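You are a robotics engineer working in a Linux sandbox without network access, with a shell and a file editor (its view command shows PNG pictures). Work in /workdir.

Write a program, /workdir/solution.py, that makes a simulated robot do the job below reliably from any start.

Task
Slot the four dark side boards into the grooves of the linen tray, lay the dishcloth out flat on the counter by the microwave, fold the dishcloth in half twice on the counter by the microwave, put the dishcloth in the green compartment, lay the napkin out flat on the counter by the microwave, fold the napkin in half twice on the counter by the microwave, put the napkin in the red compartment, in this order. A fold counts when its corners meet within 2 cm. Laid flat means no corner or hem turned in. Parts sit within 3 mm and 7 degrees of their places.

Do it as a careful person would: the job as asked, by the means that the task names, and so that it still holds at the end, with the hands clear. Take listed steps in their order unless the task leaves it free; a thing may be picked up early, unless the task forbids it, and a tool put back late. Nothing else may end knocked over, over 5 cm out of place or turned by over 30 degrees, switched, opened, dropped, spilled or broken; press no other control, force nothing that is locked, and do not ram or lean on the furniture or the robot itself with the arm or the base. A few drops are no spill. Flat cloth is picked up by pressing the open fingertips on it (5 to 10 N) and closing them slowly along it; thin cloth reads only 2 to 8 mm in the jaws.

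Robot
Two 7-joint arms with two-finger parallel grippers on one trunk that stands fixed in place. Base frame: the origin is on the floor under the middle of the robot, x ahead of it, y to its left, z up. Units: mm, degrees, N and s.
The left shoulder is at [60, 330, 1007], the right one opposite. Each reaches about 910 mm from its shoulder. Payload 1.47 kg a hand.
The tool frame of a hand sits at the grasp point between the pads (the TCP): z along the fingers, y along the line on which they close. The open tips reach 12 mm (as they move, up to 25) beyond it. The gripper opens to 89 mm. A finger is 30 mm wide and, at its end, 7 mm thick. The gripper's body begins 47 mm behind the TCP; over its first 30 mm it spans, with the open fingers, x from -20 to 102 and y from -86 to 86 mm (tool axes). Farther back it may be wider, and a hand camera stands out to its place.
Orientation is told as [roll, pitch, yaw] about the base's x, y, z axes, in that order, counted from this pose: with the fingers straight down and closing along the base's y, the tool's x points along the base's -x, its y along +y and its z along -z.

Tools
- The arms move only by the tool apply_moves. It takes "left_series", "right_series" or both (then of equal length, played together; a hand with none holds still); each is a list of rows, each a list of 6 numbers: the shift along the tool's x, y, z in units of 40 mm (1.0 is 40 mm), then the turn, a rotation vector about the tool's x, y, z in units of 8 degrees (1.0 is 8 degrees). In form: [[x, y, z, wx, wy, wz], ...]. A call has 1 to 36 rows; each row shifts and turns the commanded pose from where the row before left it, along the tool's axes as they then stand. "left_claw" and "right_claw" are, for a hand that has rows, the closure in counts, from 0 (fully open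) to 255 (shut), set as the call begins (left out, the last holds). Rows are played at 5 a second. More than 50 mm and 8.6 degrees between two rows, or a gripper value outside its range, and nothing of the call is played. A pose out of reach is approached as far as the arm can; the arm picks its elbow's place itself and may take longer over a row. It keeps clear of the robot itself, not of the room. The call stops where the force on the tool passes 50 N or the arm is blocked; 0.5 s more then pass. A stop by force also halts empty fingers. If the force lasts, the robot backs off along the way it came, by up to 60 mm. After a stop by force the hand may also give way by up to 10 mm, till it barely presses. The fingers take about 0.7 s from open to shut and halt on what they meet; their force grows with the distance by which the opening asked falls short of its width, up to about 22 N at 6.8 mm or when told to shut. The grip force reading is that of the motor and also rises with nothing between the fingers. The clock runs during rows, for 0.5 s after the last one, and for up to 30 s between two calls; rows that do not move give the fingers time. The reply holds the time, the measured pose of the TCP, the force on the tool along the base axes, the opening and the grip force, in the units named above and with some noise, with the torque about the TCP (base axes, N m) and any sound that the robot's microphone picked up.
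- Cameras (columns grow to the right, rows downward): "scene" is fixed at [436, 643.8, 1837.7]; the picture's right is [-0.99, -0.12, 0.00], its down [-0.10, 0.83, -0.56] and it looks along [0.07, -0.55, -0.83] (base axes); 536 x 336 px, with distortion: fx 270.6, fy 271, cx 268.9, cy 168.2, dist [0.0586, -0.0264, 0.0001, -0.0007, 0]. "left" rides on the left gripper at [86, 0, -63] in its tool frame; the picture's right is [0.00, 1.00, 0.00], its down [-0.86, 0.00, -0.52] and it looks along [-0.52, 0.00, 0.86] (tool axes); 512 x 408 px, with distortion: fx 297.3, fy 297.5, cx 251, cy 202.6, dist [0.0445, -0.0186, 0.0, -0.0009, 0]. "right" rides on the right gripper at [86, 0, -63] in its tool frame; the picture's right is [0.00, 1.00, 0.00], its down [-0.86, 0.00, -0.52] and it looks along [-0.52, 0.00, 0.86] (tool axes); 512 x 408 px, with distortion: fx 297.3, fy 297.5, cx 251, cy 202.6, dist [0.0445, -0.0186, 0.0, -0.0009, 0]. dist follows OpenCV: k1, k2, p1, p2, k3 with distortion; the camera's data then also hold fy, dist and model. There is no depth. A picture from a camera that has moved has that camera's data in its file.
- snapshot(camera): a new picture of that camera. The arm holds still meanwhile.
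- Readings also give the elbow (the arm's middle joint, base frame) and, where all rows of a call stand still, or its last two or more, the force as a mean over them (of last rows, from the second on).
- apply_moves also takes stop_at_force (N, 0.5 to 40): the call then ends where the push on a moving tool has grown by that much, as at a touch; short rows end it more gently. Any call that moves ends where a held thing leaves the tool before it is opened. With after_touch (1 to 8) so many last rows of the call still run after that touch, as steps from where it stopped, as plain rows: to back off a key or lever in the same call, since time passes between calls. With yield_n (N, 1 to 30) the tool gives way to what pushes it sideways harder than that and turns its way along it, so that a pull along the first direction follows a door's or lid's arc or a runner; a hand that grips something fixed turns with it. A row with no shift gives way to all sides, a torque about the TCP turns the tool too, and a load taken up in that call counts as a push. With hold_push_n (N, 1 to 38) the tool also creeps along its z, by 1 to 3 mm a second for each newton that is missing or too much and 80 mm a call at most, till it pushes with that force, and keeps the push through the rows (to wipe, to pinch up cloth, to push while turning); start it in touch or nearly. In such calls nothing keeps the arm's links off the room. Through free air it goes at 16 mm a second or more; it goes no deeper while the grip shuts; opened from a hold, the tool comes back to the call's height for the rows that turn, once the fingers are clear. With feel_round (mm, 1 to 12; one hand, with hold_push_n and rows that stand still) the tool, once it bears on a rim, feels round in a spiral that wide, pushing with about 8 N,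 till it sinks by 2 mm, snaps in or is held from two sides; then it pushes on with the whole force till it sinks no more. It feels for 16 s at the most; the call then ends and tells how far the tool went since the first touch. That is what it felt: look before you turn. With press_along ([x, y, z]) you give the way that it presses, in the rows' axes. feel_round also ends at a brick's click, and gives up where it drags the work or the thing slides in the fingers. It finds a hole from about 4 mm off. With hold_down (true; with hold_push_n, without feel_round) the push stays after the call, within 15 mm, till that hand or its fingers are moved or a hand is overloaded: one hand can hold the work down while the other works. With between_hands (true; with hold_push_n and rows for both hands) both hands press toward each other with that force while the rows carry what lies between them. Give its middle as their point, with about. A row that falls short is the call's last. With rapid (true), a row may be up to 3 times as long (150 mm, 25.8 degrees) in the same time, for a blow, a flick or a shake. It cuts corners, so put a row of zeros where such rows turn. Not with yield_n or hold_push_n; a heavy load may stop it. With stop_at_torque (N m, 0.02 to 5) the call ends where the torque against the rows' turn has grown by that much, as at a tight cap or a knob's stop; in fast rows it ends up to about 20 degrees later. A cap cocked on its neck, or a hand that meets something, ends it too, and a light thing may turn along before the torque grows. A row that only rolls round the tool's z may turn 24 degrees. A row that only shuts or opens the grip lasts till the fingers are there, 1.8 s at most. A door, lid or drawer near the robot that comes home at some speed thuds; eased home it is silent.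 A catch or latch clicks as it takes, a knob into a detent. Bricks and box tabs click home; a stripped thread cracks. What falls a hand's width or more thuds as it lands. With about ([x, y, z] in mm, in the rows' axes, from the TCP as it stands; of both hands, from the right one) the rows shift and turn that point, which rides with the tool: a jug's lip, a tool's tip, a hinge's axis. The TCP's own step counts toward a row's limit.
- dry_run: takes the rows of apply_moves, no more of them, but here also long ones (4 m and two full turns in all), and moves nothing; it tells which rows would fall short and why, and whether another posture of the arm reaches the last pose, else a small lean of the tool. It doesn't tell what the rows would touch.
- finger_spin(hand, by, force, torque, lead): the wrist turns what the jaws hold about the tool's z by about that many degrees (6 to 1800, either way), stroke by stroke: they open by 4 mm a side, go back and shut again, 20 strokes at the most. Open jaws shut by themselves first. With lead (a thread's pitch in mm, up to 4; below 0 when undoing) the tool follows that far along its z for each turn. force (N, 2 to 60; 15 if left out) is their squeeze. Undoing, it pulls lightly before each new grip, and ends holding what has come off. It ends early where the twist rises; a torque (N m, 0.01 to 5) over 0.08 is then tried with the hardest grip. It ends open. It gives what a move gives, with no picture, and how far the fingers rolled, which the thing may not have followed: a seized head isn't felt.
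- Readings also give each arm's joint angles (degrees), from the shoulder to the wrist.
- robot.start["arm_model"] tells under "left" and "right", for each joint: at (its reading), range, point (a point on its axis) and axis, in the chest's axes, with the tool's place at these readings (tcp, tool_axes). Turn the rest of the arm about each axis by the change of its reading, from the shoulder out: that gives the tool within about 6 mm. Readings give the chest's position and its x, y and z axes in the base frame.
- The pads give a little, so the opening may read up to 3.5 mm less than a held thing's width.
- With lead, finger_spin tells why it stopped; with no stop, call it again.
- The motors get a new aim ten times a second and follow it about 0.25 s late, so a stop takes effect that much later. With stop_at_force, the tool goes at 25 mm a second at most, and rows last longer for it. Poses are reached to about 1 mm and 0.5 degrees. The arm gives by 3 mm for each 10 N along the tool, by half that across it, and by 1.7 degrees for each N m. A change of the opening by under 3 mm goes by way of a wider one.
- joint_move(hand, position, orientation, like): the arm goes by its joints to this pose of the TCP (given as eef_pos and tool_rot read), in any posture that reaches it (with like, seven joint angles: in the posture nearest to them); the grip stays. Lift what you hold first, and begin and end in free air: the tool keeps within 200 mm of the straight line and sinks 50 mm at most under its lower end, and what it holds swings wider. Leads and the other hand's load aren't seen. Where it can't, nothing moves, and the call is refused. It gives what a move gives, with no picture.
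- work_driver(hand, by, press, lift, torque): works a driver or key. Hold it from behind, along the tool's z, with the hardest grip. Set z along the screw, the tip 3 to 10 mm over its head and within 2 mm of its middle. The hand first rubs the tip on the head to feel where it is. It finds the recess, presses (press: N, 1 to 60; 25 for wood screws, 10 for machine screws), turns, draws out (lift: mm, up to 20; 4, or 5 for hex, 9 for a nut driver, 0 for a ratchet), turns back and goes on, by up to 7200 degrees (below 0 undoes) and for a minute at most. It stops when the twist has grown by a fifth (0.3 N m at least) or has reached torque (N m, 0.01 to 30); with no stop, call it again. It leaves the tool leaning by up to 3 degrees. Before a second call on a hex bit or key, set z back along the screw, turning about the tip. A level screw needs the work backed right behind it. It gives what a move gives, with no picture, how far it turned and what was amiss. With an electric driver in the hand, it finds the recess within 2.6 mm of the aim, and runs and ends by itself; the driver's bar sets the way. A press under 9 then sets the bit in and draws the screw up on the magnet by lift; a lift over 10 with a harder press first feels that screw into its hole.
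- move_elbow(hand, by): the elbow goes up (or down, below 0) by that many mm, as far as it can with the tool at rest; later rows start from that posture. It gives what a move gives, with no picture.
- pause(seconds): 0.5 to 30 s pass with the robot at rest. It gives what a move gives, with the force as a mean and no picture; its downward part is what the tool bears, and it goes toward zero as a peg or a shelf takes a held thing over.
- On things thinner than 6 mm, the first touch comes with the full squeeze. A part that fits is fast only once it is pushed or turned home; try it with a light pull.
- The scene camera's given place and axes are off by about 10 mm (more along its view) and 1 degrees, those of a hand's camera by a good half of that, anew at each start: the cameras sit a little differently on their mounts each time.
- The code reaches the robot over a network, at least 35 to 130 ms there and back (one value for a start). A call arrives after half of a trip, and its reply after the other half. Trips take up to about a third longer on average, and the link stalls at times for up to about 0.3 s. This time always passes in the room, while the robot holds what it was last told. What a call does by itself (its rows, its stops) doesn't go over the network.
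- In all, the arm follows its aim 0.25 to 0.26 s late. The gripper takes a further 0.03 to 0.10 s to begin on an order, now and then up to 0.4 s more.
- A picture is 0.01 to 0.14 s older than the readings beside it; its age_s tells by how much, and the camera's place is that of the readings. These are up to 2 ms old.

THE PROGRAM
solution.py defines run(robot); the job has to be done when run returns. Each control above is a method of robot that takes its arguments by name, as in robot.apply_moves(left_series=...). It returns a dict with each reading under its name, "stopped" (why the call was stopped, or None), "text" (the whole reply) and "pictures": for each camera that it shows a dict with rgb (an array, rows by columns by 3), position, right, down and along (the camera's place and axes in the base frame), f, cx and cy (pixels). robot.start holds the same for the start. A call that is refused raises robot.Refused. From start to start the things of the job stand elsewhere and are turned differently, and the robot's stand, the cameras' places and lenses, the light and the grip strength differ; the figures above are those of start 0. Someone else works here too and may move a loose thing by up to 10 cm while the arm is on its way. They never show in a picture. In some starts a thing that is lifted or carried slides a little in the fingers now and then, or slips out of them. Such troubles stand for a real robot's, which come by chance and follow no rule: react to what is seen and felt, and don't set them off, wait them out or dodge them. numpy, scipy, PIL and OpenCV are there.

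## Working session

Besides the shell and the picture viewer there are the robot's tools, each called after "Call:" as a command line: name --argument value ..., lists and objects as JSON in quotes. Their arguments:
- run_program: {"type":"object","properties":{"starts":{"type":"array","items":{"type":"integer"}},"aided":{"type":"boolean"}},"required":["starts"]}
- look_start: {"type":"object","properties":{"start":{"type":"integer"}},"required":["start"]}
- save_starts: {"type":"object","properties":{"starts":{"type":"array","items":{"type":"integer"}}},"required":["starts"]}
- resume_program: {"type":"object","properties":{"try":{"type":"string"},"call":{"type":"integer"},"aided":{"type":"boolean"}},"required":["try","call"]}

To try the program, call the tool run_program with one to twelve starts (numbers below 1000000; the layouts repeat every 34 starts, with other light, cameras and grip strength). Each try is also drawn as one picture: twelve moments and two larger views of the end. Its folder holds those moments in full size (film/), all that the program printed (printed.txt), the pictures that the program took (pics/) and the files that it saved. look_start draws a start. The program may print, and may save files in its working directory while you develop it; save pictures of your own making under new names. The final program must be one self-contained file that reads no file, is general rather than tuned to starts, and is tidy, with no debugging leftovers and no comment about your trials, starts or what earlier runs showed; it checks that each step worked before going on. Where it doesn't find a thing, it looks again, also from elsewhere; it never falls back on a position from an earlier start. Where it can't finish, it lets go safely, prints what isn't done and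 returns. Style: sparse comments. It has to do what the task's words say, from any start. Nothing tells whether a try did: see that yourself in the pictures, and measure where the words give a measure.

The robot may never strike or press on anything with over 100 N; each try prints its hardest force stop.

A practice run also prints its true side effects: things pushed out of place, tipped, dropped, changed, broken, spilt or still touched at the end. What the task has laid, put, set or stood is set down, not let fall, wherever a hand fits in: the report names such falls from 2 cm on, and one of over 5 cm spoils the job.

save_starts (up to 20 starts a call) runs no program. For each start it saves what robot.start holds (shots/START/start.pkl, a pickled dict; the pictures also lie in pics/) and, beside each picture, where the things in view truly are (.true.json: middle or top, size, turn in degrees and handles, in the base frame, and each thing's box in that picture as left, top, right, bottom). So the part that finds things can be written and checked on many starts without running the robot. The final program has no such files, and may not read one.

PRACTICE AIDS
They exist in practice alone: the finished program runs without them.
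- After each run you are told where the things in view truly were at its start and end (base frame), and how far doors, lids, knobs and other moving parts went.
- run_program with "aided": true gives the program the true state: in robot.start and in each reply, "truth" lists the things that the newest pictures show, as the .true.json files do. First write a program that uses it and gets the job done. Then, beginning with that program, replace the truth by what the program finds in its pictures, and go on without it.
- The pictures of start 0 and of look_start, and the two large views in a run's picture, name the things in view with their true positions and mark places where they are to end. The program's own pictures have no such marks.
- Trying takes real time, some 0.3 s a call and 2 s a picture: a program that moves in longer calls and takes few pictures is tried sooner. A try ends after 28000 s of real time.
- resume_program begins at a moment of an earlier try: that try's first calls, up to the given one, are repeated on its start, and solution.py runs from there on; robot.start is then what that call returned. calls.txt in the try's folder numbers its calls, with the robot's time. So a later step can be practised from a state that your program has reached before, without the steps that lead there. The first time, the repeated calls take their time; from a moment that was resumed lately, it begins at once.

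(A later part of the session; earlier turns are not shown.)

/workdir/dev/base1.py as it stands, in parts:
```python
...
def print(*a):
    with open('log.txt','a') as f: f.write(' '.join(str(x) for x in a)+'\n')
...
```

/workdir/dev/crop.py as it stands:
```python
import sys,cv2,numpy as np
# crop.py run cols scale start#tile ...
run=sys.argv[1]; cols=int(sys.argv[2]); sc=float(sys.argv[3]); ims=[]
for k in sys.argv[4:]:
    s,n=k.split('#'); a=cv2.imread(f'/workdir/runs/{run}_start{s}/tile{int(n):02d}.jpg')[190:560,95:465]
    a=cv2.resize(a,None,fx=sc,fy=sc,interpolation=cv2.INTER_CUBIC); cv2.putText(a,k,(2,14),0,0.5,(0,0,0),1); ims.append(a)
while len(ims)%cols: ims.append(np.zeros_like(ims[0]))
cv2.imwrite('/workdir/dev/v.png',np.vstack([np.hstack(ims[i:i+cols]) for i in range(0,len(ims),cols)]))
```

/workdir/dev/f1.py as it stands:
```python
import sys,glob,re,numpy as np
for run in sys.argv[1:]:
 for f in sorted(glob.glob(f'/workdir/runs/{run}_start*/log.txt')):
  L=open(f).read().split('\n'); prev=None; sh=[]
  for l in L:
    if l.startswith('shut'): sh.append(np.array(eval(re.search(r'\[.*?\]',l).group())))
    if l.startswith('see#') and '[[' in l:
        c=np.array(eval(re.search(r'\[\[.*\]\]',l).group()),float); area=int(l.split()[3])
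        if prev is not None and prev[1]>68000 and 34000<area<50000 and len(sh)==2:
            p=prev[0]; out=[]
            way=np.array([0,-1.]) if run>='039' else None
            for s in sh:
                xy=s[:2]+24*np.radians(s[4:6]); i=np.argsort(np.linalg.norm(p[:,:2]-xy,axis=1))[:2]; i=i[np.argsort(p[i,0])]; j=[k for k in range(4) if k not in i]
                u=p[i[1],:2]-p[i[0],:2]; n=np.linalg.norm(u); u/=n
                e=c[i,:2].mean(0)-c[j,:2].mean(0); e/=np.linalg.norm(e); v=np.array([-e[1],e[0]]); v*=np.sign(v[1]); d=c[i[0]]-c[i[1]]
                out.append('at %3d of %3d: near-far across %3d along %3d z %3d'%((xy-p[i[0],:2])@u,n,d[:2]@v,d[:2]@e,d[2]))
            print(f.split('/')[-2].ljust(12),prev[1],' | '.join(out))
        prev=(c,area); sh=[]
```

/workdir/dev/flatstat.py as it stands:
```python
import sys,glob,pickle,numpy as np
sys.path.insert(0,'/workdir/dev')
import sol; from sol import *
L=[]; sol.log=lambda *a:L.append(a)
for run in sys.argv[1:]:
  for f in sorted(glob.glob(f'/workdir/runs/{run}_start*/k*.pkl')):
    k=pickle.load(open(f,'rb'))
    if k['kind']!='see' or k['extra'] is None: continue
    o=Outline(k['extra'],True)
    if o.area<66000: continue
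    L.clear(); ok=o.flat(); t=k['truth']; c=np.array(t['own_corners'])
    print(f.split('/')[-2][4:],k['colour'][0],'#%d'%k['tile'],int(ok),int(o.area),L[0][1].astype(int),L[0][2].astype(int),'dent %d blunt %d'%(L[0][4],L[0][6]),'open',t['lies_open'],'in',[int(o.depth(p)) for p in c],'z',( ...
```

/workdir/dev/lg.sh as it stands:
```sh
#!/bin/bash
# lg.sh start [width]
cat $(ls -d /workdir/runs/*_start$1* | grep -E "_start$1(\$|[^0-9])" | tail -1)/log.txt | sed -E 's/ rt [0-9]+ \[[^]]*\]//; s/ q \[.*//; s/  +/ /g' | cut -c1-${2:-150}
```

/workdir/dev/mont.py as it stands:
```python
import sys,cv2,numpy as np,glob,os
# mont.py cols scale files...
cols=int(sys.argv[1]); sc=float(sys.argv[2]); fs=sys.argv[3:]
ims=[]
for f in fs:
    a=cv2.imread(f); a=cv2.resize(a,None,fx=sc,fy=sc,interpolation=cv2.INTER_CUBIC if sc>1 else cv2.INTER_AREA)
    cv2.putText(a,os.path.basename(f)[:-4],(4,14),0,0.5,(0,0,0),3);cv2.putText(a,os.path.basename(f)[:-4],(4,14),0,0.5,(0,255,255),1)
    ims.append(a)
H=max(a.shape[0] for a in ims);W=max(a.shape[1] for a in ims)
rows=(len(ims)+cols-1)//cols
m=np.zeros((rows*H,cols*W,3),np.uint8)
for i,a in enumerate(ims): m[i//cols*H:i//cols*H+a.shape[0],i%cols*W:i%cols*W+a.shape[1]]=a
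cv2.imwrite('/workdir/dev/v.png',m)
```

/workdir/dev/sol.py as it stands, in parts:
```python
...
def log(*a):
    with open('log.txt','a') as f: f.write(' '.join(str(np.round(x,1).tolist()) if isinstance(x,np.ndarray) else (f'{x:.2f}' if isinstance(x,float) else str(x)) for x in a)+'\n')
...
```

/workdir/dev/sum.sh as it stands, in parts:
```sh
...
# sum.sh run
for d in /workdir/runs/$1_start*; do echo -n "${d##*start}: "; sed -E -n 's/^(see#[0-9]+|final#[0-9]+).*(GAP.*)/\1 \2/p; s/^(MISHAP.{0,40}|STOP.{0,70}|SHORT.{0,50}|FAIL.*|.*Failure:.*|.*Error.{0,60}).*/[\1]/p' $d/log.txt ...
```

Call:
run_program --starts '[0,3,5,9,14,22,33,1]' --aided true

```text
start 0: the program ran to its end; ended at 456 s after 283 calls; force stops 0; side effects: none; picture: runs/042_start0/film.png
truly, at the start (base frame, mm): side board middle [509.0, -393.0, 942.0], turned -4.0 degrees; side board middle [506.0, -427.0, 942.0], turned -4.0 degrees; side board middle [504.0, -461.0, 942.0], turned -4.0 degrees; side board middle [501.0, -495.0, 942.0], turned -4.0 degrees; dishcloth middle [631.0, 150.0, 929.0], its own corners [[591.0, 243.0, 929.0], [699.0, 179.0, 911.0], [693.0, 146.0, 920.0], [516.0, 171.0, 911.0]], 26% lying open; counter by the microwave top [630.0, 250.0, 910.0], turned -90.0 degrees; green compartment top [502.0, -242.0, 926.0], turned -90.0 degrees; napkin middle [775.0, 393.0, 933.0], its own corners [[786.0, 369.0, 911.0], [751.0, 288.0, 913.0], [796.0, 324.0, 911.0], [776.0, 477.0, 911.0]], 20% lying open; red compartment top [502.0, -48.0, 926.0], turned -90.0 degrees; linen tray middle [505.0, -145.0, 933.0], turned -90.0 degrees; slotted rack middle [505.0, -444.0, 918.0], turned -94.0 degrees
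truly, at the end (base frame, mm): side board middle [509.0, -393.0, 942.0], turned -4.0 degrees; side board middle [506.0, -427.0, 942.0], turned -4.0 degrees; side board middle [504.0, -461.0, 942.0], turned -4.0 degrees; side board middle [501.0, -495.0, 942.0], turned -4.0 degrees; dishcloth middle [503.0, -239.0, 932.0], its own corners [[435.0, -187.0, 929.0], [437.0, -172.0, 939.0], [444.0, -168.0, 927.0], [448.0, -168.0, 929.0]], 26% lying open; counter by the microwave top [630.0, 250.0, 910.0], turned -90.0 degrees; green compartment top [502.0, -242.0, 926.0], turned -90.0 degrees; napkin middle [508.0, 276.0, 912.0], its own corners [[645.0, 126.0, 911.0], [652.0, 412.0, 918.0], [368.0, 427.0, 911.0], [375.0, 141.0, 911.0]], 95% lying open; red compartment top [502.0, -48.0, 926.0], turned -90.0 degrees; microwave power dial middle [890.0, 66.0, 1105.0], turned to 180.0 degrees (shut 0.0, open 180.0); microwave timer dial middle [890.0, 66.0, 1008.0], turned to 0.0 degrees (shut 0.0, open 300.0); slotted rack middle [505.0, -444.0, 918.0], turned -94.0 degrees; microwave door middle [918.0, 296.0, 1052.0], turned to 0.0 degrees (shut 0.0, open 100.0); bread slice middle [710.0, -113.0, 928.0]; left cabinet drawer middle [592.0, 205.0, 778.0], slid to 0.0 (shut 0.0, open 475.0); ham slice middle [821.0, -111.0, 923.0]
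truly, parts that move: left cabinet drawer slides from 0 (shut) to 475 (open) mm: 0 at the start, 0 to 0 on the way, 0 at the end; microwave power dial turns from 0 (shut) to 180 (open) degrees: 180 at the start, 180 to 180 on the way, 180 at the end; microwave door turns from 0 (shut) to 100 (open) degrees: 0 at the start, 0 to 0 on the way, 0 at the end; microwave timer dial turns from 0 (shut) to 300 (open) degrees: 0 at the start, 0 to 0 on the way, 0 at the end; microwave turntable turns from 0 (shut) to 90 (open) degrees: 0 at the start, 0 to 0 on the way, 0 at the end

start 3: the program ran to its end; ended at 275 s after 164 calls; force stops 0; side effects: none; picture: runs/042_start3/film.png
truly, at the start (base frame, mm): side board middle [530.0, -336.0, 942.0], turned 5.0 degrees; side board middle [533.0, -370.0, 942.0], turned 5.0 degrees; side board middle [536.0, -404.0, 942.0], turned 5.0 degrees; side board middle [539.0, -438.0, 942.0], turned 5.0 degrees; dishcloth middle [681.0, 200.0, 929.0], its own corners [[641.0, 293.0, 929.0], [749.0, 229.0, 911.0], [743.0, 196.0, 920.0], [566.0, 221.0, 911.0]], 26% lying open; counter by the microwave top [680.0, 300.0, 910.0], turned -90.0 degrees; green compartment top [552.0, -192.0, 926.0], turned -90.0 degrees; napkin middle [825.0, 443.0, 933.0], its own corners [[836.0, 419.0, 911.0], [801.0, 338.0, 913.0], [846.0, 374.0, 911.0], [826.0, 527.0, 911.0]], 20% lying open; red compartment top [552.0, 2.0, 926.0], turned -90.0 degrees; linen tray middle [555.0, -95.0, 933.0], turned -90.0 degrees; slotted rack middle [535.0, -387.0, 918.0], turned -85.0 degrees
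truly, at the end (base frame, mm): side board middle [530.0, -336.0, 942.0], turned 5.0 degrees; side board middle [533.0, -370.0, 942.0], turned 5.0 degrees; side board middle [536.0, -404.0, 942.0], turned 5.0 degrees; side board middle [539.0, -438.0, 942.0], turned 5.0 degrees; dishcloth middle [581.0, 325.0, 913.0], its own corners [[432.0, 192.0, 916.0], [456.0, 471.0, 915.0], [718.0, 452.0, 911.0], [716.0, 192.0, 913.0]], 94% lying open; counter by the microwave top [680.0, 300.0, 910.0], turned -90.0 degrees; napkin middle [825.0, 443.0, 933.0], its own corners [[836.0, 419.0, 911.0], [801.0, 338.0, 913.0], [846.0, 374.0, 911.0], [826.0, 527.0, 911.0]], 20% lying open; red compartment top [552.0, 2.0, 926.0], turned -90.0 degrees; microwave power dial middle [940.0, 116.0, 1105.0], turned to 180.0 degrees (shut 0.0, open 180.0); microwave timer dial middle [940.0, 116.0, 1008.0], turned to 0.0 degrees (shut 0.0, open 300.0); microwave door middle [968.0, 346.0, 1052.0], turned to 0.0 degrees (shut 0.0, open 100.0); bread slice middle [760.0, -63.0, 928.0]; ham slice middle [871.0, -61.0, 923.0]; linen tray middle [555.0, -95.0, 933.0], turned -90.0 degrees; plastic board middle [820.0, -140.0, 915.0], turned -90.0 degrees; bread slice middle [762.0, -219.0, 928.0]
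truly, parts that move: microwave power dial turns from 0 (shut) to 180 (open) degrees: 180 at the start, 180 to 180 on the way, 180 at the end; microwave timer dial turns from 0 (shut) to 300 (open) degrees: 0 at the start, 0 to 0 on the way, 0 at the end; microwave door turns from 0 (shut) to 100 (open) degrees: 0 at the start, 0 to 0 on the way, 0 at the end

start 5: the program ran to its end; ended at 250 s after 167 calls; force stops 0; side effects: none; picture: runs/042_start5/film.png
truly, at the start (base frame, mm): side board middle [451.0, -331.0, 942.0], turned 4.0 degrees; side board middle [454.0, -365.0, 942.0], turned 4.0 degrees; side board middle [456.0, -399.0, 942.0], turned 4.0 degrees; side board middle [458.0, -432.0, 942.0], turned 4.0 degrees; dishcloth middle [581.0, 200.0, 929.0], its own corners [[541.0, 293.0, 929.0], [648.0, 229.0, 911.0], [643.0, 196.0, 920.0], [466.0, 221.0, 911.0]], 26% lying open; counter by the microwave top [580.0, 300.0, 910.0], turned -90.0 degrees; green compartment top [452.0, -192.0, 926.0], turned -90.0 degrees; napkin middle [725.0, 443.0, 933.0], its own corners [[736.0, 419.0, 911.0], [701.0, 338.0, 913.0], [746.0, 374.0, 911.0], [726.0, 527.0, 911.0]], 20% lying open; red compartment top [452.0, 2.0, 926.0], turned -90.0 degrees; linen tray middle [455.0, -95.0, 933.0], turned -90.0 degrees; slotted rack middle [455.0, -382.0, 918.0], turned -86.0 degrees; bread slice middle [662.0, -219.0, 928.0]; bread slice middle [660.0, -63.0, 928.0]
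truly, at the end (base frame, mm): side board middle [451.0, -331.0, 942.0], turned 4.0 degrees; side board middle [454.0, -365.0, 942.0], turned 4.0 degrees; side board middle [456.0, -399.0, 942.0], turned 4.0 degrees; side board middle [458.0, -432.0, 942.0], turned 4.0 degrees; dishcloth middle [393.0, 355.0, 917.0], its own corners [[335.0, 368.0, 912.0], [345.0, 462.0, 911.0], [343.0, 462.0, 912.0], [342.0, 369.0, 911.0]], 32% lying open; counter by the microwave top [580.0, 300.0, 910.0], turned -90.0 degrees; green compartment top [452.0, -192.0, 926.0], turned -90.0 degrees; napkin middle [725.0, 443.0, 933.0], its own corners [[736.0, 419.0, 911.0], [701.0, 338.0, 913.0], [746.0, 374.0, 911.0], [726.0, 527.0, 911.0]], 20% lying open; red compartment top [452.0, 2.0, 926.0], turned -90.0 degrees; slotted rack middle [455.0, -382.0, 918.0], turned -86.0 degrees; cheddar strip middle [503.0, -522.0, 920.0], turned 2.0 degrees; cheddar strip middle [407.0, -522.0, 920.0], turned -2.0 degrees; ham strip middle [503.0, -594.0, 921.0], turned 2.0 degrees; ham strip middle [407.0, -594.0, 921.0], turned -2.0 degrees; bread slice middle [662.0, -219.0, 928.0]; high heat spatula middle [750.0, -405.0, 926.0], turned 177.0 degrees
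truly, parts that move: left cabinet drawer slides from 0 (shut) to 475 (open) mm: 0 at the start, 0 to 0 on the way, 0 at the end; microwave door turns from 0 (shut) to 100 (open) degrees: 0 at the start, 0 to 0 on the way, 0 at the end; microwave timer dial turns from 0 (shut) to 300 (open) degrees: 0 at the start, 0 to 0 on the way, 0 at the end; microwave power dial turns from 0 (shut) to 180 (open) degrees: 180 at the start, 180 to 180 on the way, 180 at the end

start 9: the program ran to its end; ended at 196 s after 157 calls; force stops 0; side effects: none; picture: runs/042_start9/film.png
truly, at the start (base frame, mm): side board middle [516.0, -386.0, 942.0], turned 3.0 degrees; side board middle [517.0, -420.0, 942.0], turned 3.0 degrees; side board middle [519.0, -454.0, 942.0], turned 3.0 degrees; side board middle [521.0, -488.0, 942.0], turned 3.0 degrees; dishcloth middle [631.0, 150.0, 929.0], its own corners [[591.0, 243.0, 929.0], [699.0, 179.0, 911.0], [693.0, 146.0, 920.0], [516.0, 171.0, 911.0]], 26% lying open; counter by the microwave top [630.0, 250.0, 910.0], turned -90.0 degrees; green compartment top [502.0, -242.0, 926.0], turned -90.0 degrees; napkin middle [775.0, 393.0, 933.0], its own corners [[786.0, 369.0, 911.0], [751.0, 288.0, 913.0], [796.0, 324.0, 911.0], [776.0, 477.0, 911.0]], 20% lying open; red compartment top [502.0, -48.0, 926.0], turned -90.0 degrees; linen tray middle [505.0, -145.0, 933.0], turned -90.0 degrees; slotted rack middle [518.0, -437.0, 918.0], turned -87.0 degrees; bread slice middle [710.0, -113.0, 928.0]
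truly, at the end (base frame, mm): side board middle [516.0, -386.0, 942.0], turned 3.0 degrees; side board middle [517.0, -420.0, 942.0], turned 3.0 degrees; side board middle [519.0, -454.0, 942.0], turned 3.0 degrees; side board middle [521.0, -488.0, 942.0], turned 3.0 degrees; dishcloth middle [524.0, 245.0, 916.0], its own corners [[386.0, 130.0, 925.0], [463.0, 324.0, 911.0], [513.0, 280.0, 914.0], [650.0, 111.0, 919.0]], 72% lying open; counter by the microwave top [630.0, 250.0, 910.0], turned -90.0 degrees; green compartment top [502.0, -242.0, 926.0], turned -90.0 degrees; napkin middle [775.0, 393.0, 933.0], its own corners [[786.0, 369.0, 911.0], [751.0, 288.0, 913.0], [796.0, 324.0, 911.0], [776.0, 477.0, 911.0]], 20% lying open; red compartment top [502.0, -48.0, 926.0], turned -90.0 degrees; slotted rack middle [518.0, -437.0, 918.0], turned -87.0 degrees; cheddar strip middle [457.0, -572.0, 920.0], turned -2.0 degrees; linen tray middle [505.0, -145.0, 933.0], turned -90.0 degrees; cheddar strip middle [553.0, -572.0, 920.0], turned 2.0 degrees; bread slice middle [712.0, -269.0, 928.0]; ham strip middle [457.0, -644.0, 921.0], turned -2.0 degrees; ham strip middle [553.0, -644.0, 921.0], turned 2.0 degrees
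truly, parts that move: left cabinet drawer slides from 0 (shut) to 475 (open) mm: 0 at the start, 0 to 0 on the way, 0 at the end; microwave power dial turns from 0 (shut) to 180 (open) degrees: 180 at the start, 180 to 180 on the way, 180 at the end; microwave door turns from 0 (shut) to 100 (open) degrees: 0 at the start, 0 to 0 on the way, 0 at the end; microwave timer dial turns from 0 (shut) to 300 (open) degrees: 0 at the start, 0 to 0 on the way, 0 at the end

start 14: the program ran to its end; ended at 447 s after 261 calls; force stops 0; side effects: none; picture: runs/042_start14/film.png
truly, at the start (base frame, mm): side board middle [454.0, -439.0, 942.0], turned 5.0 degrees; side board middle [457.0, -473.0, 942.0], turned 5.0 degrees; side board middle [460.0, -507.0, 942.0], turned 5.0 degrees; side board middle [463.0, -540.0, 942.0], turned 5.0 degrees; dishcloth middle [581.0, 100.0, 929.0], its own corners [[541.0, 193.0, 929.0], [648.0, 129.0, 911.0], [643.0, 96.0, 920.0], [466.0, 121.0, 911.0]], 26% lying open; counter by the microwave top [580.0, 200.0, 910.0], turned -90.0 degrees; green compartment top [452.0, -292.0, 926.0], turned -90.0 degrees; napkin middle [725.0, 343.0, 933.0], its own corners [[736.0, 319.0, 911.0], [701.0, 238.0, 913.0], [746.0, 274.0, 911.0], [726.0, 427.0, 911.0]], 20% lying open; red compartment top [452.0, -98.0, 926.0], turned -90.0 degrees; linen tray middle [455.0, -195.0, 933.0], turned -90.0 degrees; slotted rack middle [458.0, -490.0, 918.0], turned -85.0 degrees; bread slice middle [660.0, -163.0, 928.0]; bread slice middle [662.0, -319.0, 928.0]
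truly, at the end (base frame, mm): side board middle [454.0, -439.0, 942.0], turned 5.0 degrees; side board middle [457.0, -473.0, 942.0], turned 5.0 degrees; side board middle [460.0, -507.0, 942.0], turned 5.0 degrees; side board middle [463.0, -540.0, 942.0], turned 5.0 degrees; dishcloth middle [448.0, -301.0, 931.0], its own corners [[394.0, -224.0, 931.0], [401.0, -221.0, 933.0], [389.0, -222.0, 927.0], [388.0, -230.0, 929.0]], 26% lying open; green compartment top [452.0, -292.0, 926.0], turned -90.0 degrees; napkin middle [464.0, -99.0, 930.0], its own corners [[403.0, -26.0, 929.0], [403.0, -19.0, 928.0], [398.0, -30.0, 935.0], [396.0, -36.0, 933.0]], 26% lying open; red compartment top [452.0, -98.0, 926.0], turned -90.0 degrees; linen tray middle [455.0, -195.0, 933.0], turned -90.0 degrees; slotted rack middle [458.0, -490.0, 918.0], turned -85.0 degrees; bread slice middle [662.0, -319.0, 928.0]; bread slice middle [660.0, -163.0, 928.0]; cheddar strip middle [503.0, -622.0, 920.0], turned 2.0 degrees; cheddar strip middle [407.0, -622.0, 920.0], turned -2.0 degrees; high heat spatula middle [750.0, -505.0, 926.0], turned 177.0 degrees; plastic board middle [720.0, -240.0, 915.0], turned -90.0 degrees
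truly, parts that move: microwave power dial turns from 0 (shut) to 180 (open) degrees: 180 at the start, 180 to 180 on the way, 180 at the end; microwave door turns from 0 (shut) to 100 (open) degrees: 0 at the start, 0 to 0 on the way, 0 at the end; middle cabinet drawer slides from 0 (shut) to 475 (open) mm: 0 at the start, 0 to 0 on the way, 0 at the end; left cabinet drawer slides from 0 (shut) to 475 (open) mm: 0 at the start, 0 to 0 on the way, 0 at the end; microwave timer dial turns from 0 (shut) to 300 (open) degrees: 0 at the start, 0 to 0 on the way, 0 at the end

start 22: the program ran to its end; ended at 277 s after 159 calls; force stops 0; side effects: none; picture: runs/042_start22/film.png
truly, at the start (base frame, mm): side board middle [503.0, -395.0, 942.0], turned -1.0 degrees; side board middle [502.0, -429.0, 942.0], turned -1.0 degrees; side board middle [501.0, -463.0, 942.0], turned -1.0 degrees; side board middle [500.0, -497.0, 942.0], turned -1.0 degrees; dishcloth middle [631.0, 150.0, 929.0], its own corners [[591.0, 243.0, 929.0], [699.0, 179.0, 911.0], [693.0, 146.0, 920.0], [516.0, 171.0, 911.0]], 26% lying open; counter by the microwave top [630.0, 250.0, 910.0], turned -90.0 degrees; green compartment top [502.0, -242.0, 926.0], turned -90.0 degrees; napkin middle [775.0, 393.0, 933.0], its own corners [[786.0, 369.0, 911.0], [751.0, 288.0, 913.0], [796.0, 324.0, 911.0], [776.0, 477.0, 911.0]], 20% lying open; red compartment top [502.0, -48.0, 926.0], turned -90.0 degrees; linen tray middle [505.0, -145.0, 933.0], turned -90.0 degrees; slotted rack middle [501.0, -446.0, 918.0], turned -91.0 degrees; bread slice middle [712.0, -269.0, 928.0]; cheddar strip middle [457.0, -572.0, 920.0], turned -2.0 degrees; bread slice middle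 [710.0, -113.0, 928.0]; cheddar strip middle [553.0, -572.0, 920.0], turned 2.0 degrees; middle cabinet drawer middle [592.0, -365.0, 778.0], slid to 0.0 (shut 0.0, open 475.0)
truly, at the end (base frame, mm): side board middle [503.0, -395.0, 942.0], turned -1.0 degrees; side board middle [502.0, -429.0, 942.0], turned -1.0 degrees; side board middle [501.0, -463.0, 942.0], turned -1.0 degrees; side board middle [500.0, -497.0, 942.0], turned -1.0 degrees; dishcloth middle [544.0, 273.0, 912.0], its own corners [[663.0, 130.0, 911.0], [391.0, 155.0, 911.0], [428.0, 439.0, 911.0], [698.0, 376.0, 925.0]], 96% lying open; counter by the microwave top [630.0, 250.0, 910.0], turned -90.0 degrees; napkin middle [775.0, 393.0, 933.0], its own corners [[786.0, 369.0, 911.0], [751.0, 288.0, 913.0], [796.0, 324.0, 911.0], [776.0, 477.0, 911.0]], 20% lying open; red compartment top [502.0, -48.0, 926.0], turned -90.0 degrees; microwave power dial middle [890.0, 66.0, 1105.0], turned to 180.0 degrees (shut 0.0, open 180.0); microwave timer dial middle [890.0, 66.0, 1008.0], turned to 0.0 degrees (shut 0.0, open 300.0); microwave door middle [918.0, 296.0, 1052.0], turned to 0.0 degrees (shut 0.0, open 100.0); bread slice middle [710.0, -113.0, 928.0]; ham slice middle [821.0, -111.0, 923.0]; linen tray middle [505.0, -145.0, 933.0], turned -90.0 degrees; plastic board middle [770.0, -190.0, 915.0], turned -90.0 degrees
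truly, parts that move: middle cabinet drawer slides from 0 (shut) to 475 (open) mm: 0 at the start, 0 to 0 on the way, 0 at the end; microwave power dial turns from 0 (shut) to 180 (open) degrees: 180 at the start, 180 to 180 on the way, 180 at the end; microwave timer dial turns from 0 (shut) to 300 (open) degrees: 0 at the start, 0 to 0 on the way, 0 at the end; microwave door turns from 0 (shut) to 100 (open) degrees: 0 at the start, 0 to 0 on the way, 0 at the end

start 33: the program ran to its end; ended at 270 s after 162 calls; force stops 0; side effects: none; picture: runs/042_start33/film.png
truly, at the start (base frame, mm): side board middle [516.0, -280.0, 942.0], turned 2.0 degrees; side board middle [517.0, -314.0, 942.0], turned 2.0 degrees; side board middle [518.0, -348.0, 942.0], turned 2.0 degrees; side board middle [520.0, -382.0, 942.0], turned 2.0 degrees; dishcloth middle [631.0, 250.0, 929.0], its own corners [[591.0, 343.0, 929.0], [698.0, 279.0, 911.0], [693.0, 246.0, 920.0], [516.0, 271.0, 911.0]], 26% lying open; counter by the microwave top [630.0, 350.0, 910.0], turned -90.0 degrees; green compartment top [502.0, -142.0, 926.0], turned -90.0 degrees; napkin middle [775.0, 493.0, 933.0], its own corners [[786.0, 469.0, 911.0], [751.0, 388.0, 913.0], [796.0, 424.0, 911.0], [776.0, 577.0, 911.0]], 20% lying open; red compartment top [502.0, 52.0, 926.0], turned -90.0 degrees; linen tray middle [505.0, -45.0, 933.0], turned -90.0 degrees
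truly, at the end (base frame, mm): side board middle [516.0, -280.0, 942.0], turned 2.0 degrees; side board middle [517.0, -314.0, 942.0], turned 2.0 degrees; side board middle [518.0, -348.0, 942.0], turned 2.0 degrees; side board middle [520.0, -382.0, 942.0], turned 2.0 degrees; dishcloth middle [527.0, 382.0, 913.0], its own corners [[383.0, 245.0, 913.0], [404.0, 524.0, 912.0], [666.0, 503.0, 911.0], [664.0, 250.0, 911.0]], 93% lying open; counter by the microwave top [630.0, 350.0, 910.0], turned -90.0 degrees; green compartment top [502.0, -142.0, 926.0], turned -90.0 degrees; napkin middle [775.0, 493.0, 933.0], its own corners [[786.0, 469.0, 911.0], [751.0, 388.0, 913.0], [796.0, 424.0, 911.0], [776.0, 577.0, 911.0]], 20% lying open; red compartment top [502.0, 52.0, 926.0], turned -90.0 degrees; microwave power dial middle [890.0, 166.0, 1105.0], turned to 180.0 degrees (shut 0.0, open 180.0); microwave timer dial middle [890.0, 166.0, 1008.0], turned to 0.0 degrees (shut 0.0, open 300.0); microwave door middle [918.0, 396.0, 1052.0], turned to 0.0 degrees (shut 0.0, open 100.0); bread slice middle [710.0, -13.0, 928.0]; ham slice middle [821.0, -11.0, 923.0]; linen tray middle [505.0, -45.0, 933.0], turned -90.0 degrees; plastic board middle [770.0, -90.0, 915.0], turned -90.0 degrees
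truly, parts that move: left cabinet drawer slides from 0 (shut) to 475 (open) mm: 0 at the start, 0 to 0 on the way, 0 at the end; microwave power dial turns from 0 (shut) to 180 (open) degrees: 180 at the start, 180 to 180 on the way, 180 at the end; microwave door turns from 0 (shut) to 100 (open) degrees: 0 at the start, 0 to 0 on the way, 0 at the end; microwave timer dial turns from 0 (shut) to 300 (open) degrees: 0 at the start, 0 to 0 on the way, 0 at the end

start 1: the program ran to its end; ended at 240 s after 151 calls; force stops 0; side effects: none; picture: runs/042_start1/film.png
truly, at the start (base frame, mm): side board middle [502.0, -380.0, 942.0], turned -3.0 degrees; side board middle [500.0, -414.0, 942.0], turned -3.0 degrees; side board middle [498.0, -448.0, 942.0], turned -3.0 degrees; side board middle [496.0, -482.0, 942.0], turned -3.0 degrees; dishcloth middle [631.0, 150.0, 929.0], its own corners [[591.0, 243.0, 929.0], [698.0, 179.0, 911.0], [693.0, 146.0, 920.0], [516.0, 171.0, 911.0]], 26% lying open; counter by the microwave top [630.0, 250.0, 910.0], turned -90.0 degrees; green compartment top [502.0, -242.0, 926.0], turned -90.0 degrees; napkin middle [775.0, 393.0, 933.0], its own corners [[786.0, 369.0, 911.0], [751.0, 288.0, 913.0], [796.0, 324.0, 911.0], [776.0, 477.0, 911.0]], 20% lying open; red compartment top [502.0, -48.0, 926.0], turned -90.0 degrees; linen tray middle [505.0, -145.0, 933.0], turned -90.0 degrees; slotted rack middle [499.0, -431.0, 918.0], turned -93.0 degrees
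truly, at the end (base frame, mm): side board middle [502.0, -380.0, 942.0], turned -3.0 degrees; side board middle [500.0, -414.0, 942.0], turned -3.0 degrees; side board middle [498.0, -448.0, 942.0], turned -3.0 degrees; side board middle [496.0, -482.0, 942.0], turned -3.0 degrees; dishcloth middle [526.0, 273.0, 912.0], its own corners [[666.0, 141.0, 920.0], [385.0, 132.0, 911.0], [389.0, 419.0, 911.0], [673.0, 403.0, 911.0]], 97% lying open; counter by the microwave top [630.0, 250.0, 910.0], turned -90.0 degrees; green compartment top [502.0, -242.0, 926.0], turned -90.0 degrees; napkin middle [775.0, 393.0, 933.0], its own corners [[786.0, 369.0, 911.0], [751.0, 288.0, 913.0], [796.0, 324.0, 911.0], [776.0, 477.0, 911.0]], 20% lying open; red compartment top [502.0, -48.0, 926.0], turned -90.0 degrees; microwave power dial middle [890.0, 66.0, 1105.0], turned to 180.0 degrees (shut 0.0, open 180.0); microwave timer dial middle [890.0, 66.0, 1008.0], turned to 0.0 degrees (shut 0.0, open 300.0); microwave door middle [918.0, 296.0, 1052.0], turned to 0.0 degrees (shut 0.0, open 100.0); left cabinet drawer middle [592.0, 205.0, 778.0], slid to 0.0 (shut 0.0, open 475.0); bread slice middle [710.0, -113.0, 928.0]; ham slice middle [821.0, -111.0, 923.0]; linen tray middle [505.0, -145.0, 933.0], turned -90.0 degrees
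truly, parts that move: left cabinet drawer slides from 0 (shut) to 475 (open) mm: 0 at the start, 0 to 0 on the way, 0 at the end; microwave power dial turns from 0 (shut) to 180 (open) degrees: 180 at the start, 180 to 180 on the way, 180 at the end; middle cabinet drawer slides from 0 (shut) to 475 (open) mm: 0 at the start, 0 to 0 on the way, 0 at the end; microwave timer dial turns from 0 (shut) to 300 (open) degrees: 0 at the start, 0 to 0 on the way, 0 at the end; microwave door turns from 0 (shut) to 100 (open) degrees: 0 at the start, 0 to 0 on the way, 0 at the end
```

```bash
cd /workdir; cat > dev/story.py <<'E'
import sys,glob,re
# story.py run [starts]
for d in sorted(glob.glob(f'/workdir/runs/{sys.argv[1]}_start*'),key=lambda d:int(d.split('start')[-1])):
    s=d.split('start')[-1]
    if len(sys.argv)>2 and s not in sys.argv[2].split(','): continue
    o=[]
    for l in open(d+'/log.txt'):
        w=l.split()
        if not w: continue
        if l.startswith(('see#','final#')):
            m=re.search(r'\]\] ([0-9.]+) \d+ ?(GAP.*)?',l); o.append(('#' if l[0]=='s' else 'FINAL#')+w[0].split('#')[1]+':'+((m.group(2) or m.group(1)[2:]).replace('GAP','G').replace(' ','/') if m else ''))
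        elif w[0]=='do': o.append(w[1][0].upper()+('' if w[1]!='spread' else '+' if not l.strip().endswith(('-1.0]','-1]')) else '-'))
        elif w[0] in('MISHAP','FAIL','NOTE'): o.append('['+l.strip()[len(w[0])+1:][:46]+']')
        elif w[0]=='STOP': o.append('[STOP]')
        elif w[0]=='SHORT': o.append('[short '+l.split('] ')[1][0]+']')
        elif w[0]=='close': o.append('c'+w[1])
        elif 'Failure:' in l or 'Error' in l or 'Refused' in l: o.append('['+l.strip().split('Failure: ')[-1][:70]+']')
    print(s+':',' '.join(o))
E
python3 dev/story.py 042; cat dev/tiles.py
```

```text
0: #1:26 D #2:60 D #3:61 D #4:69 S- #5:96 ca cb #6:99 #7:G2/9/12 #8:G2/10/17 #10:G4/29 #11:G4/27 FINAL#12:G4/23 #13:20 D #14:28 D #15:31 D #16:49 S+ #17:57 S- #18:96 S+ #19:49 S- #20:95 S+ [STOP] [STOP] [STOP] [the pinch came up empty] [short r] [STOP] #21:96 S- [the pinch came up empty] [short r] [it could not be laid flat and folded]
1: #1:26 D #2:71 S- #3:97 S+ #4:58 S- #5:96 S+ #6:56 D #7:58 D #8:57 D #9:79 S- [it could not be laid flat and folded]
3: #1:26 D #2:71 S- #3:96 S+ #4:68 S- #5:94 S+ #6:51 S- #7:94 S- #8:94 S+ #9:52 S- [it could not be laid flat and folded]
5: #1:26 D #2:59 D #3:72 S- #4:95 ca cb #5:99 #6:G2/6/10 #8:G4/17 #9:G4/16 [STOP] [stopped in row 7 (left hand): the held thing l] #10:G4/14 D #11:G4/27 D #12:G4/33 D [it could not be laid flat and folded]
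9: #1:26 D #2:27 D #3:28 D #4:50 D #5:53 D #6:51 D [short l] #7:49 D #8:68 S- [short r] #9:65 D [it could not be laid flat and folded]
14: #1:26 D #2:60 D #3:67 D #4:80 S- S- #5:96 ca #6:G2/8/9 #8:G4/9 #9:G4/9 FINAL#10:G4/16 #11:20 D #12:27 S- #13:96 S+ #14:62 S- #15:97 ca cb #16:99 #17:G2/12/16 #19:G4/19 #20:G4/18 FINAL#21:G4/19
22: #1:26 D #2:71 S- #3:98 S+ #4:49 S- #5:97 S- #6:97 S- #7:96 S+ #8:63 S- #9:97 S- [it could not be laid flat and folded]
33: #1:26 D #2:71 S- #3:96 S+ #4:51 S- #5:96 S+ #6:55 S- #7:94 S- [short r] #8:96 S+ #9:59 S- [it could not be laid flat and folded]
import sys,glob,cv2,numpy as np
# tiles.py run starts(comma) [scale] [cols] [first:last]
run=sys.argv[1]; sc=float(sys.argv[3]) if len(sys.argv)>3 else 0.36; cols=int(sys.argv[4]) if len(sys.argv)>4 else 10
lo,hi=(map(int,sys.argv[5].split(':')) if len(sys.argv)>5 else (1,999))
rows=[]
for s in sys.argv[2].split(','):
    ims=[]
    for f in sorted(glob.glob(f'/workdir/runs/{run}_start{s}/tile*.jpg'),key=lambda f:int(f.split('tile')[-1][:-4]))[lo-1:hi]:
        a=cv2.imread(f)[30:570]; a=cv2.resize(a,(int(500*sc),int(540*sc)),interpolation=cv2.INTER_AREA)
        cv2.putText(a,s+'#'+f.split('tile')[-1][:-4],(2,a.shape[0]-4),0,0.4,(0,255,255),1); ims.append(a)
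    while len(ims)%cols: ims.append(np.zeros_like(ims[0]))
    rows+=[np.hstack(ims[i:i+cols]) for i in range(0,len(ims),cols)]
cv2.imwrite('/workdir/dev/v.png',np.vstack(rows))
```

```bash
cd /workdir && python3 dev/flatstat.py 042 | cut -c6-; python3 dev/crop.py 042 5 0.8 1#3 3#3 22#3 33#3 14#13 1#5 3#5 22#5 33#5 0#18
```

```text
0 g #5 1 75297 [276 282 267 258] [270 271] dent 3 blunt 3 open 0.96 in [-5, -2, -3, -5] z [0 0 0 4] 14
0 g #6 0 76116 [275 279 271 275] [277 274] dent 18 blunt 3 open 0.99 in [-5, -3, -4, -5] z [1 0 0 0] 9
0 r #18 0 80851 [284 290 284 252] [280 275] dent 5 blunt 10 open 0.96 in [-5, 0, -2, -2] z [ 0 12  0  0] 15
0 r #20 0 80062 [286 276 280 259] [282 269] dent 5 blunt 10 open 0.95 in [-2, -2, -4, 0] z [0 0 0 1] 14
0 r #21 0 80450 [282 278 283 270] [284 273] dent 5 blunt 9 open 0.96 in [-3, -2, -4, -1] z [0 6 0 1] 14
1 g #3 0 75235 [280 276 280 245] [263 277] dent 4 blunt 2 open 0.97 in [-5, -11, -4, -6] z [5 0 0 0] 13
1 g #5 0 75494 [275 276 280 241] [268 268] dent 3 blunt 3 open 0.96 in [-2, -5, -12, -1] z [9 0 0 0] 13
14 g #5 1 74969 [274 277 269 265] [273 270] dent 7 blunt 3 open 0.96 in [-5, -4, -4, -4] z [0 0 0 0] 13
14 r #13 0 79961 [285 289 278 257] [275 279] dent 4 blunt 9 open 0.96 in [-5, -5, -2, -4] z [0 0 0 0] 11
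14 r #15 1 80890 [286 281 286 261] [274 283] dent 5 blunt 5 open 0.97 in [-2, -4, -5, -2] z [0 0 0 0] 15
14 r #16 1 83472 [287 281 291 283] [282 289] dent 5 blunt 6 open 0.99 in [-3, -5, -4, -3] z [0 0 0 0] 10
22 g #3 0 75940 [276 276 279 246] [263 275] dent 2 blunt 3 open 0.98 in [-4, -11, -4, -3] z [2 0 0 0] 13
22 g #5 0 75363 [266 282 268 253] [274 260] dent 3 blunt 11 open 0.97 in [-7, -1, -3, -5] z [0 0 0 0] 12
22 g #6 0 75175 [270 272 281 245] [258 276] dent 3 blunt 11 open 0.97 in [-3, -13, -5, -1] z [2 0 0 6] 14
22 g #7 0 74943 [265 276 272 254] [273 261] dent 3 blunt 9 open 0.96 in [-3, 3, -4, 0] z [0 0 0 7] 13
22 g #9 0 75208 [266 281 269 253] [275 259] dent 4 blunt 10 open 0.97 in [-4, -2, -3, -2] z [0 0 0 0] 13
3 g #3 0 75303 [275 276 279 244] [261 275] dent 3 blunt 3 open 0.96 in [-6, -11, -4, -4] z [7 0 0 0] 13
3 g #5 0 72850 [261 278 279 237] [266 260] dent 4 blunt 3 open 0.94 in [-5, -3, -12, -2] z [1 0 0 0] 24
3 g #7 0 73757 [271 274 278 244] [264 270] dent 6 blunt 3 open 0.94 in [-6, -12, -3, -4] z [7 0 0 0] 13
3 g #8 0 72919 [272 273 274 245] [263 269] dent 7 blunt 3 open 0.94 in [-6, -4, -4, -4] z [7 0 0 0] 15
33 g #3 0 75451 [282 278 281 238] [262 277] dent 6 blunt 3 open 0.96 in [-5, -10, -3, -3] z [4 0 0 0] 14
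33 g #5 0 75485 [275 277 279 241] [269 266] dent 3 blunt 2 open 0.96 in [-3, -2, -10, 0] z [0 2 0 1] 14
33 g #7 0 75123 [280 276 279 243] [265 274] dent 7 blunt 3 open 0.94 in [-5, -10, -1, -3] z [6 0 0 1] 14
33 g #8 0 75526 [282 275 273 248] [262 277] dent 8 blunt 4 open 0.96 in [-4, -3, -1, -4] z [8 0 0 1] 14
5 g #4 1 74301 [269 274 278 254] [269 269] dent 4 blunt 4 open 0.95 in [-6, -3, -4, -3] z [2 1 0 0] 15
5 g #5 1 76816 [277 275 278 270] [273 277] dent 3 blunt 4 open 0.99 in [-7, -4, -3, -4] z [0 0 0 0] 7
```

View /workdir/dev/v.png

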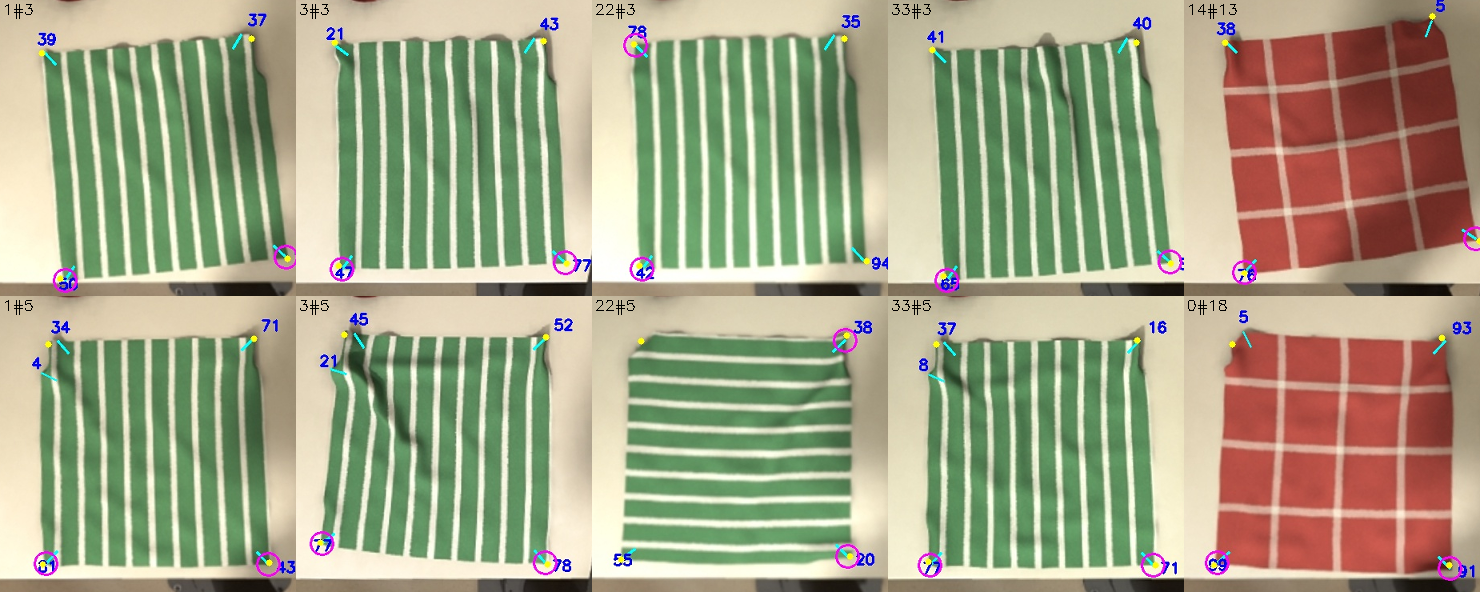

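```bash
cd /workdir && python3 dev/mont.py 6 0.9 $(for t in a b; do ls runs/042_start0/cg$t?.jpg runs/042_start5/cg$t?.jpg runs/042_start14/cr$t?.jpg; done); for s in 0 5 14; do dev/lg.sh $s 170 | grep -E "close|down|GAP|mid|hem|STOP|untw" | grep -v "see#1[12].*start5"; echo; done; python3 dev/f1.py 042 | grep -E "at 1[2-5]"
```

```text
untwisted [68, -25, -52, 94, -20, 101, 14] r t 108.10 F [1.0, 1.0, 0.2] w 88.90 0.10
 close a [[665, 142, 911], [391, 131, 911], [387, 416, 911], [670, 402, 915]] 0.96 925.00
down l t 113.20 F [-0.5, 0.4, 0.4] w 21.90 0.00
down l t 118.30 F [-0.3, -0.1, 0.3] w 21.90 0.00
 close b [[749, 170, 912], [472, 147, 911], [444, 430, 911], [727, 449, 911]] 0.99 920.00
untwisted [54, -17, -46, 93, -12, 99, 7] r t 167.10 F [0.0, -0.1, -0.9] w 88.70 0.10
see#7 t 167.10 37556 [[334, 219, 910], [343, 227, 909], [628, 231, 912], [621, 224, 911]] 0.50 928 GAP2 9 12
see#8 t 173.10 36762 [[338, 219, 894], [341, 228, 909], [616, 231, 913], [618, 221, 914]] 0.49 925 GAP2 10 17
 hem [358.5, 174.7] 21.07
 mid l [390.0, 254.0] [1.0, 19.0] [[389, 255, 911], [396, 253, 913]]
 mid r [377.0, 112.0] [-11.0, -123.0] []
see#10 t 204.00 17916 [[376, 234, 922], [384, 244, 917], [389, 255, 911], [395, 254, 913]] 0.25 933 GAP4 29
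see#11 t 210.40 18047 [[334, 229, 916], [342, 239, 917], [347, 250, 907], [352, 249, 910]] 0.24 933 GAP4 27
 hem [358.6, 189.1] 24.98
final#12 t 239.90 [1.0, 3.0] [[435, -187, 929], [437, -172, 939], [444, -168, 927], [448, -168, 929]] 0.26 950 GAP4 23
untwisted [-56, -17, 42, 94, 11, 98, -14] r t 352.30 F [-0.2, -0.8, -0.1] w 89.30 0.10
untwisted [-88, 42, 124, 91, -36, 111, 30] r t 408.50 F [0.2, 0.7, -0.2] w 88.40 0.00
STOP 417.20 stopped in row 1 (right hand): the held thing left the tool; the commanded pose is now the measured one
STOP 419.60 stopped in row 1 (right hand): the held thing left the tool; the commanded pose is now the measured one
STOP 422.10 stopped in row 1 (right hand): the held thing left the tool; the commanded pose is now the measured one
STOP 429.90 stopped in row 1 (left hand): the arm was blocked (arm near the other arm); the commanded pose is now the measured one

 close a [[626, 464, 913], [614, 202, 912], [332, 207, 911], [355, 489, 911]] 0.95 926.00
down l t 94.20 F [0.6, 0.3, 0.3] w 21.60 0.00
down l t 99.30 F [0.7, 1.3, -0.6] w 21.60 0.10
 close b [[635, 473, 911], [616, 194, 911], [332, 208, 911], [355, 489, 911]] 0.99 918.00
untwisted [44, -16, -39, 94, -10, 98, 5] r t 143.90 F [0.3, 0.2, 0.1] w 88.90 0.00
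see#6 t 143.90 39136 [[571, 272, 911], [289, 266, 906], [288, 276, 907], [570, 278, 913]] 0.52 925 GAP2 6 10
 hem [308.9, 219.1] 16.67
 mid l [332.0, 297.0] [-7.0, 13.0] [[341, 293, 923], [343, 297, 921]]
 mid r [327.0, 155.0] [-12.0, -129.0] []
see#8 t 175.70 18350 [[336, 295, 913], [324, 290, 918], [324, 301, 918], [338, 298, 912]] 0.26 932 GAP4 17
see#9 t 182.70 18018 [[295, 290, 908], [282, 285, 907], [282, 296, 908], [296, 294, 907]] 0.27 931 GAP4 16
 hem [308.8, 238.1] 33.98
STOP 190.20 stopped in row 7 (left hand): the held thing left the tool; the commanded pose is now the measured one
see#10 t 196.50 14232 [[295, 290, 889], [285, 286, 881], [283, 295, 882], [296, 293, 888]] 0.24 929 GAP4 14
untwisted [101, -45, -42, 84, -53, 110, 37] l t 218.60 F [0.9, 0.7, 0.4] w 88.30 0.00
see#11 t 218.60 18653 [[489, 468, 913], [470, 462, 915], [470, 466, 917], [496, 470, 912]] 0.26 935 GAP4 27
see#12 t 236.40 18907 [[357, 320, 913], [334, 309, 914], [334, 308, 916], [364, 322, 912]] 0.27 930 GAP4 33

untwisted [34, -13, -31, 94, -7, 98, 2] r t 111.00 F [-0.4, -0.4, -0.8] w 88.50 0.00
 close a [[610, 81, 911], [336, 83, 911], [336, 367, 911], [617, 354, 911]] 0.96 924.00
untwisted [-30, -36, 35, 92, 18, 95, 8] l t 151.00 F [0.3, 0.4, -0.5] w 88.40 0.10
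see#6 t 151.00 36754 [[286, 174, 903], [294, 175, 908], [576, 182, 912], [573, 174, 911]] 0.49 928 GAP2 8 9
 hem [311.5, 121.5] 16.39
 mid l [332.0, 203.0] [-9.0, 18.0] [[336, 204, 911], [336, 194, 913]]
 mid r [321.0, 57.0] [-21.0, -128.0] []
see#8 t 181.80 18983 [[325, 197, 914], [328, 201, 919], [330, 205, 911], [329, 196, 913]] 0.26 928 GAP4 9
see#9 t 188.00 19041 [[298, 198, 914], [301, 201, 919], [303, 205, 911], [302, 196, 912]] 0.26 930 GAP4 9
 hem [311.5, 147.5] 22.58
final#10 t 218.20 [-6.0, -10.0] [[394, -224, 931], [401, -221, 933], [389, -222, 927], [388, -230, 929]] 0.26 943 GAP4 16
untwisted [-89, 40, 123, 90, -34, 110, 28] r t 322.80 F [0.3, 0.0, 0.2] w 88.90 0.10
 close a [[612, 352, 911], [322, 349, 911], [325, 62, 911], [617, 88, 911]] 0.97 926.00
down l t 328.70 F [-0.5, -0.7, 0.1] w 21.60 0.10
down l t 333.80 F [0.9, 0.1, 0.0] w 21.60 0.10
 close b [[660, 319, 911], [366, 313, 911], [363, 27, 911], [659, 29, 911]] 0.99 921.00
untwisted [-27, -34, 34, 91, 16, 95, 10] l t 378.60 F [-0.2, -0.6, 0.6] w 88.80 0.00
untwisted [54, -17, -46, 92, -12, 100, 8] r t 380.60 F [-0.5, 0.0, -0.2] w 88.90 0.00
see#17 t 380.60 40063 [[587, 176, 911], [578, 185, 911], [294, 183, 928], [306, 173, 923]] 0.50 928 GAP2 12 16
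 hem [311.5, 130.5] 14.12
 mid l [329.0, 198.0] [-12.0, 14.0] [[335, 197, 919], [337, 201, 920]]
 mid r [317.0, 54.0] [-25.0, -131.0] []
see#19 t 412.80 19064 [[333, 198, 911], [334, 202, 911], [322, 197, 926], [324, 191, 923]] 0.25 945 GAP4 19
see#20 t 418.90 18336 [[297, 191, 901], [298, 196, 901], [283, 191, 906], [284, 184, 904]] 0.26 933 GAP4 18
 hem [311.5, 139.5] 31.70
final#21 t 446.90 [10.0, -2.0] [[403, -26, 929], [403, -19, 928], [398, -30, 935], [396, -36, 933]] 0.26 951 GAP4 19

042_start0   76116 at 143 of 283: near-far across   6 along   7 z   1 | at 138 of 277: near-far across   7 along  -9 z  -1
042_start14  74970 at 143 of 281: near-far across   7 along   3 z   1 | at 138 of 274: near-far across   0 along  -8 z   5
042_start14  83472 at 150 of 294: near-far across   9 along  -8 z   0 | at 150 of 296: near-far across  10 along  11 z   5
042_start5   76817 at 137 of 280: near-far across   6 along   0 z   2 | at 142 of 284: near-far across  10 along   0 z   1
```

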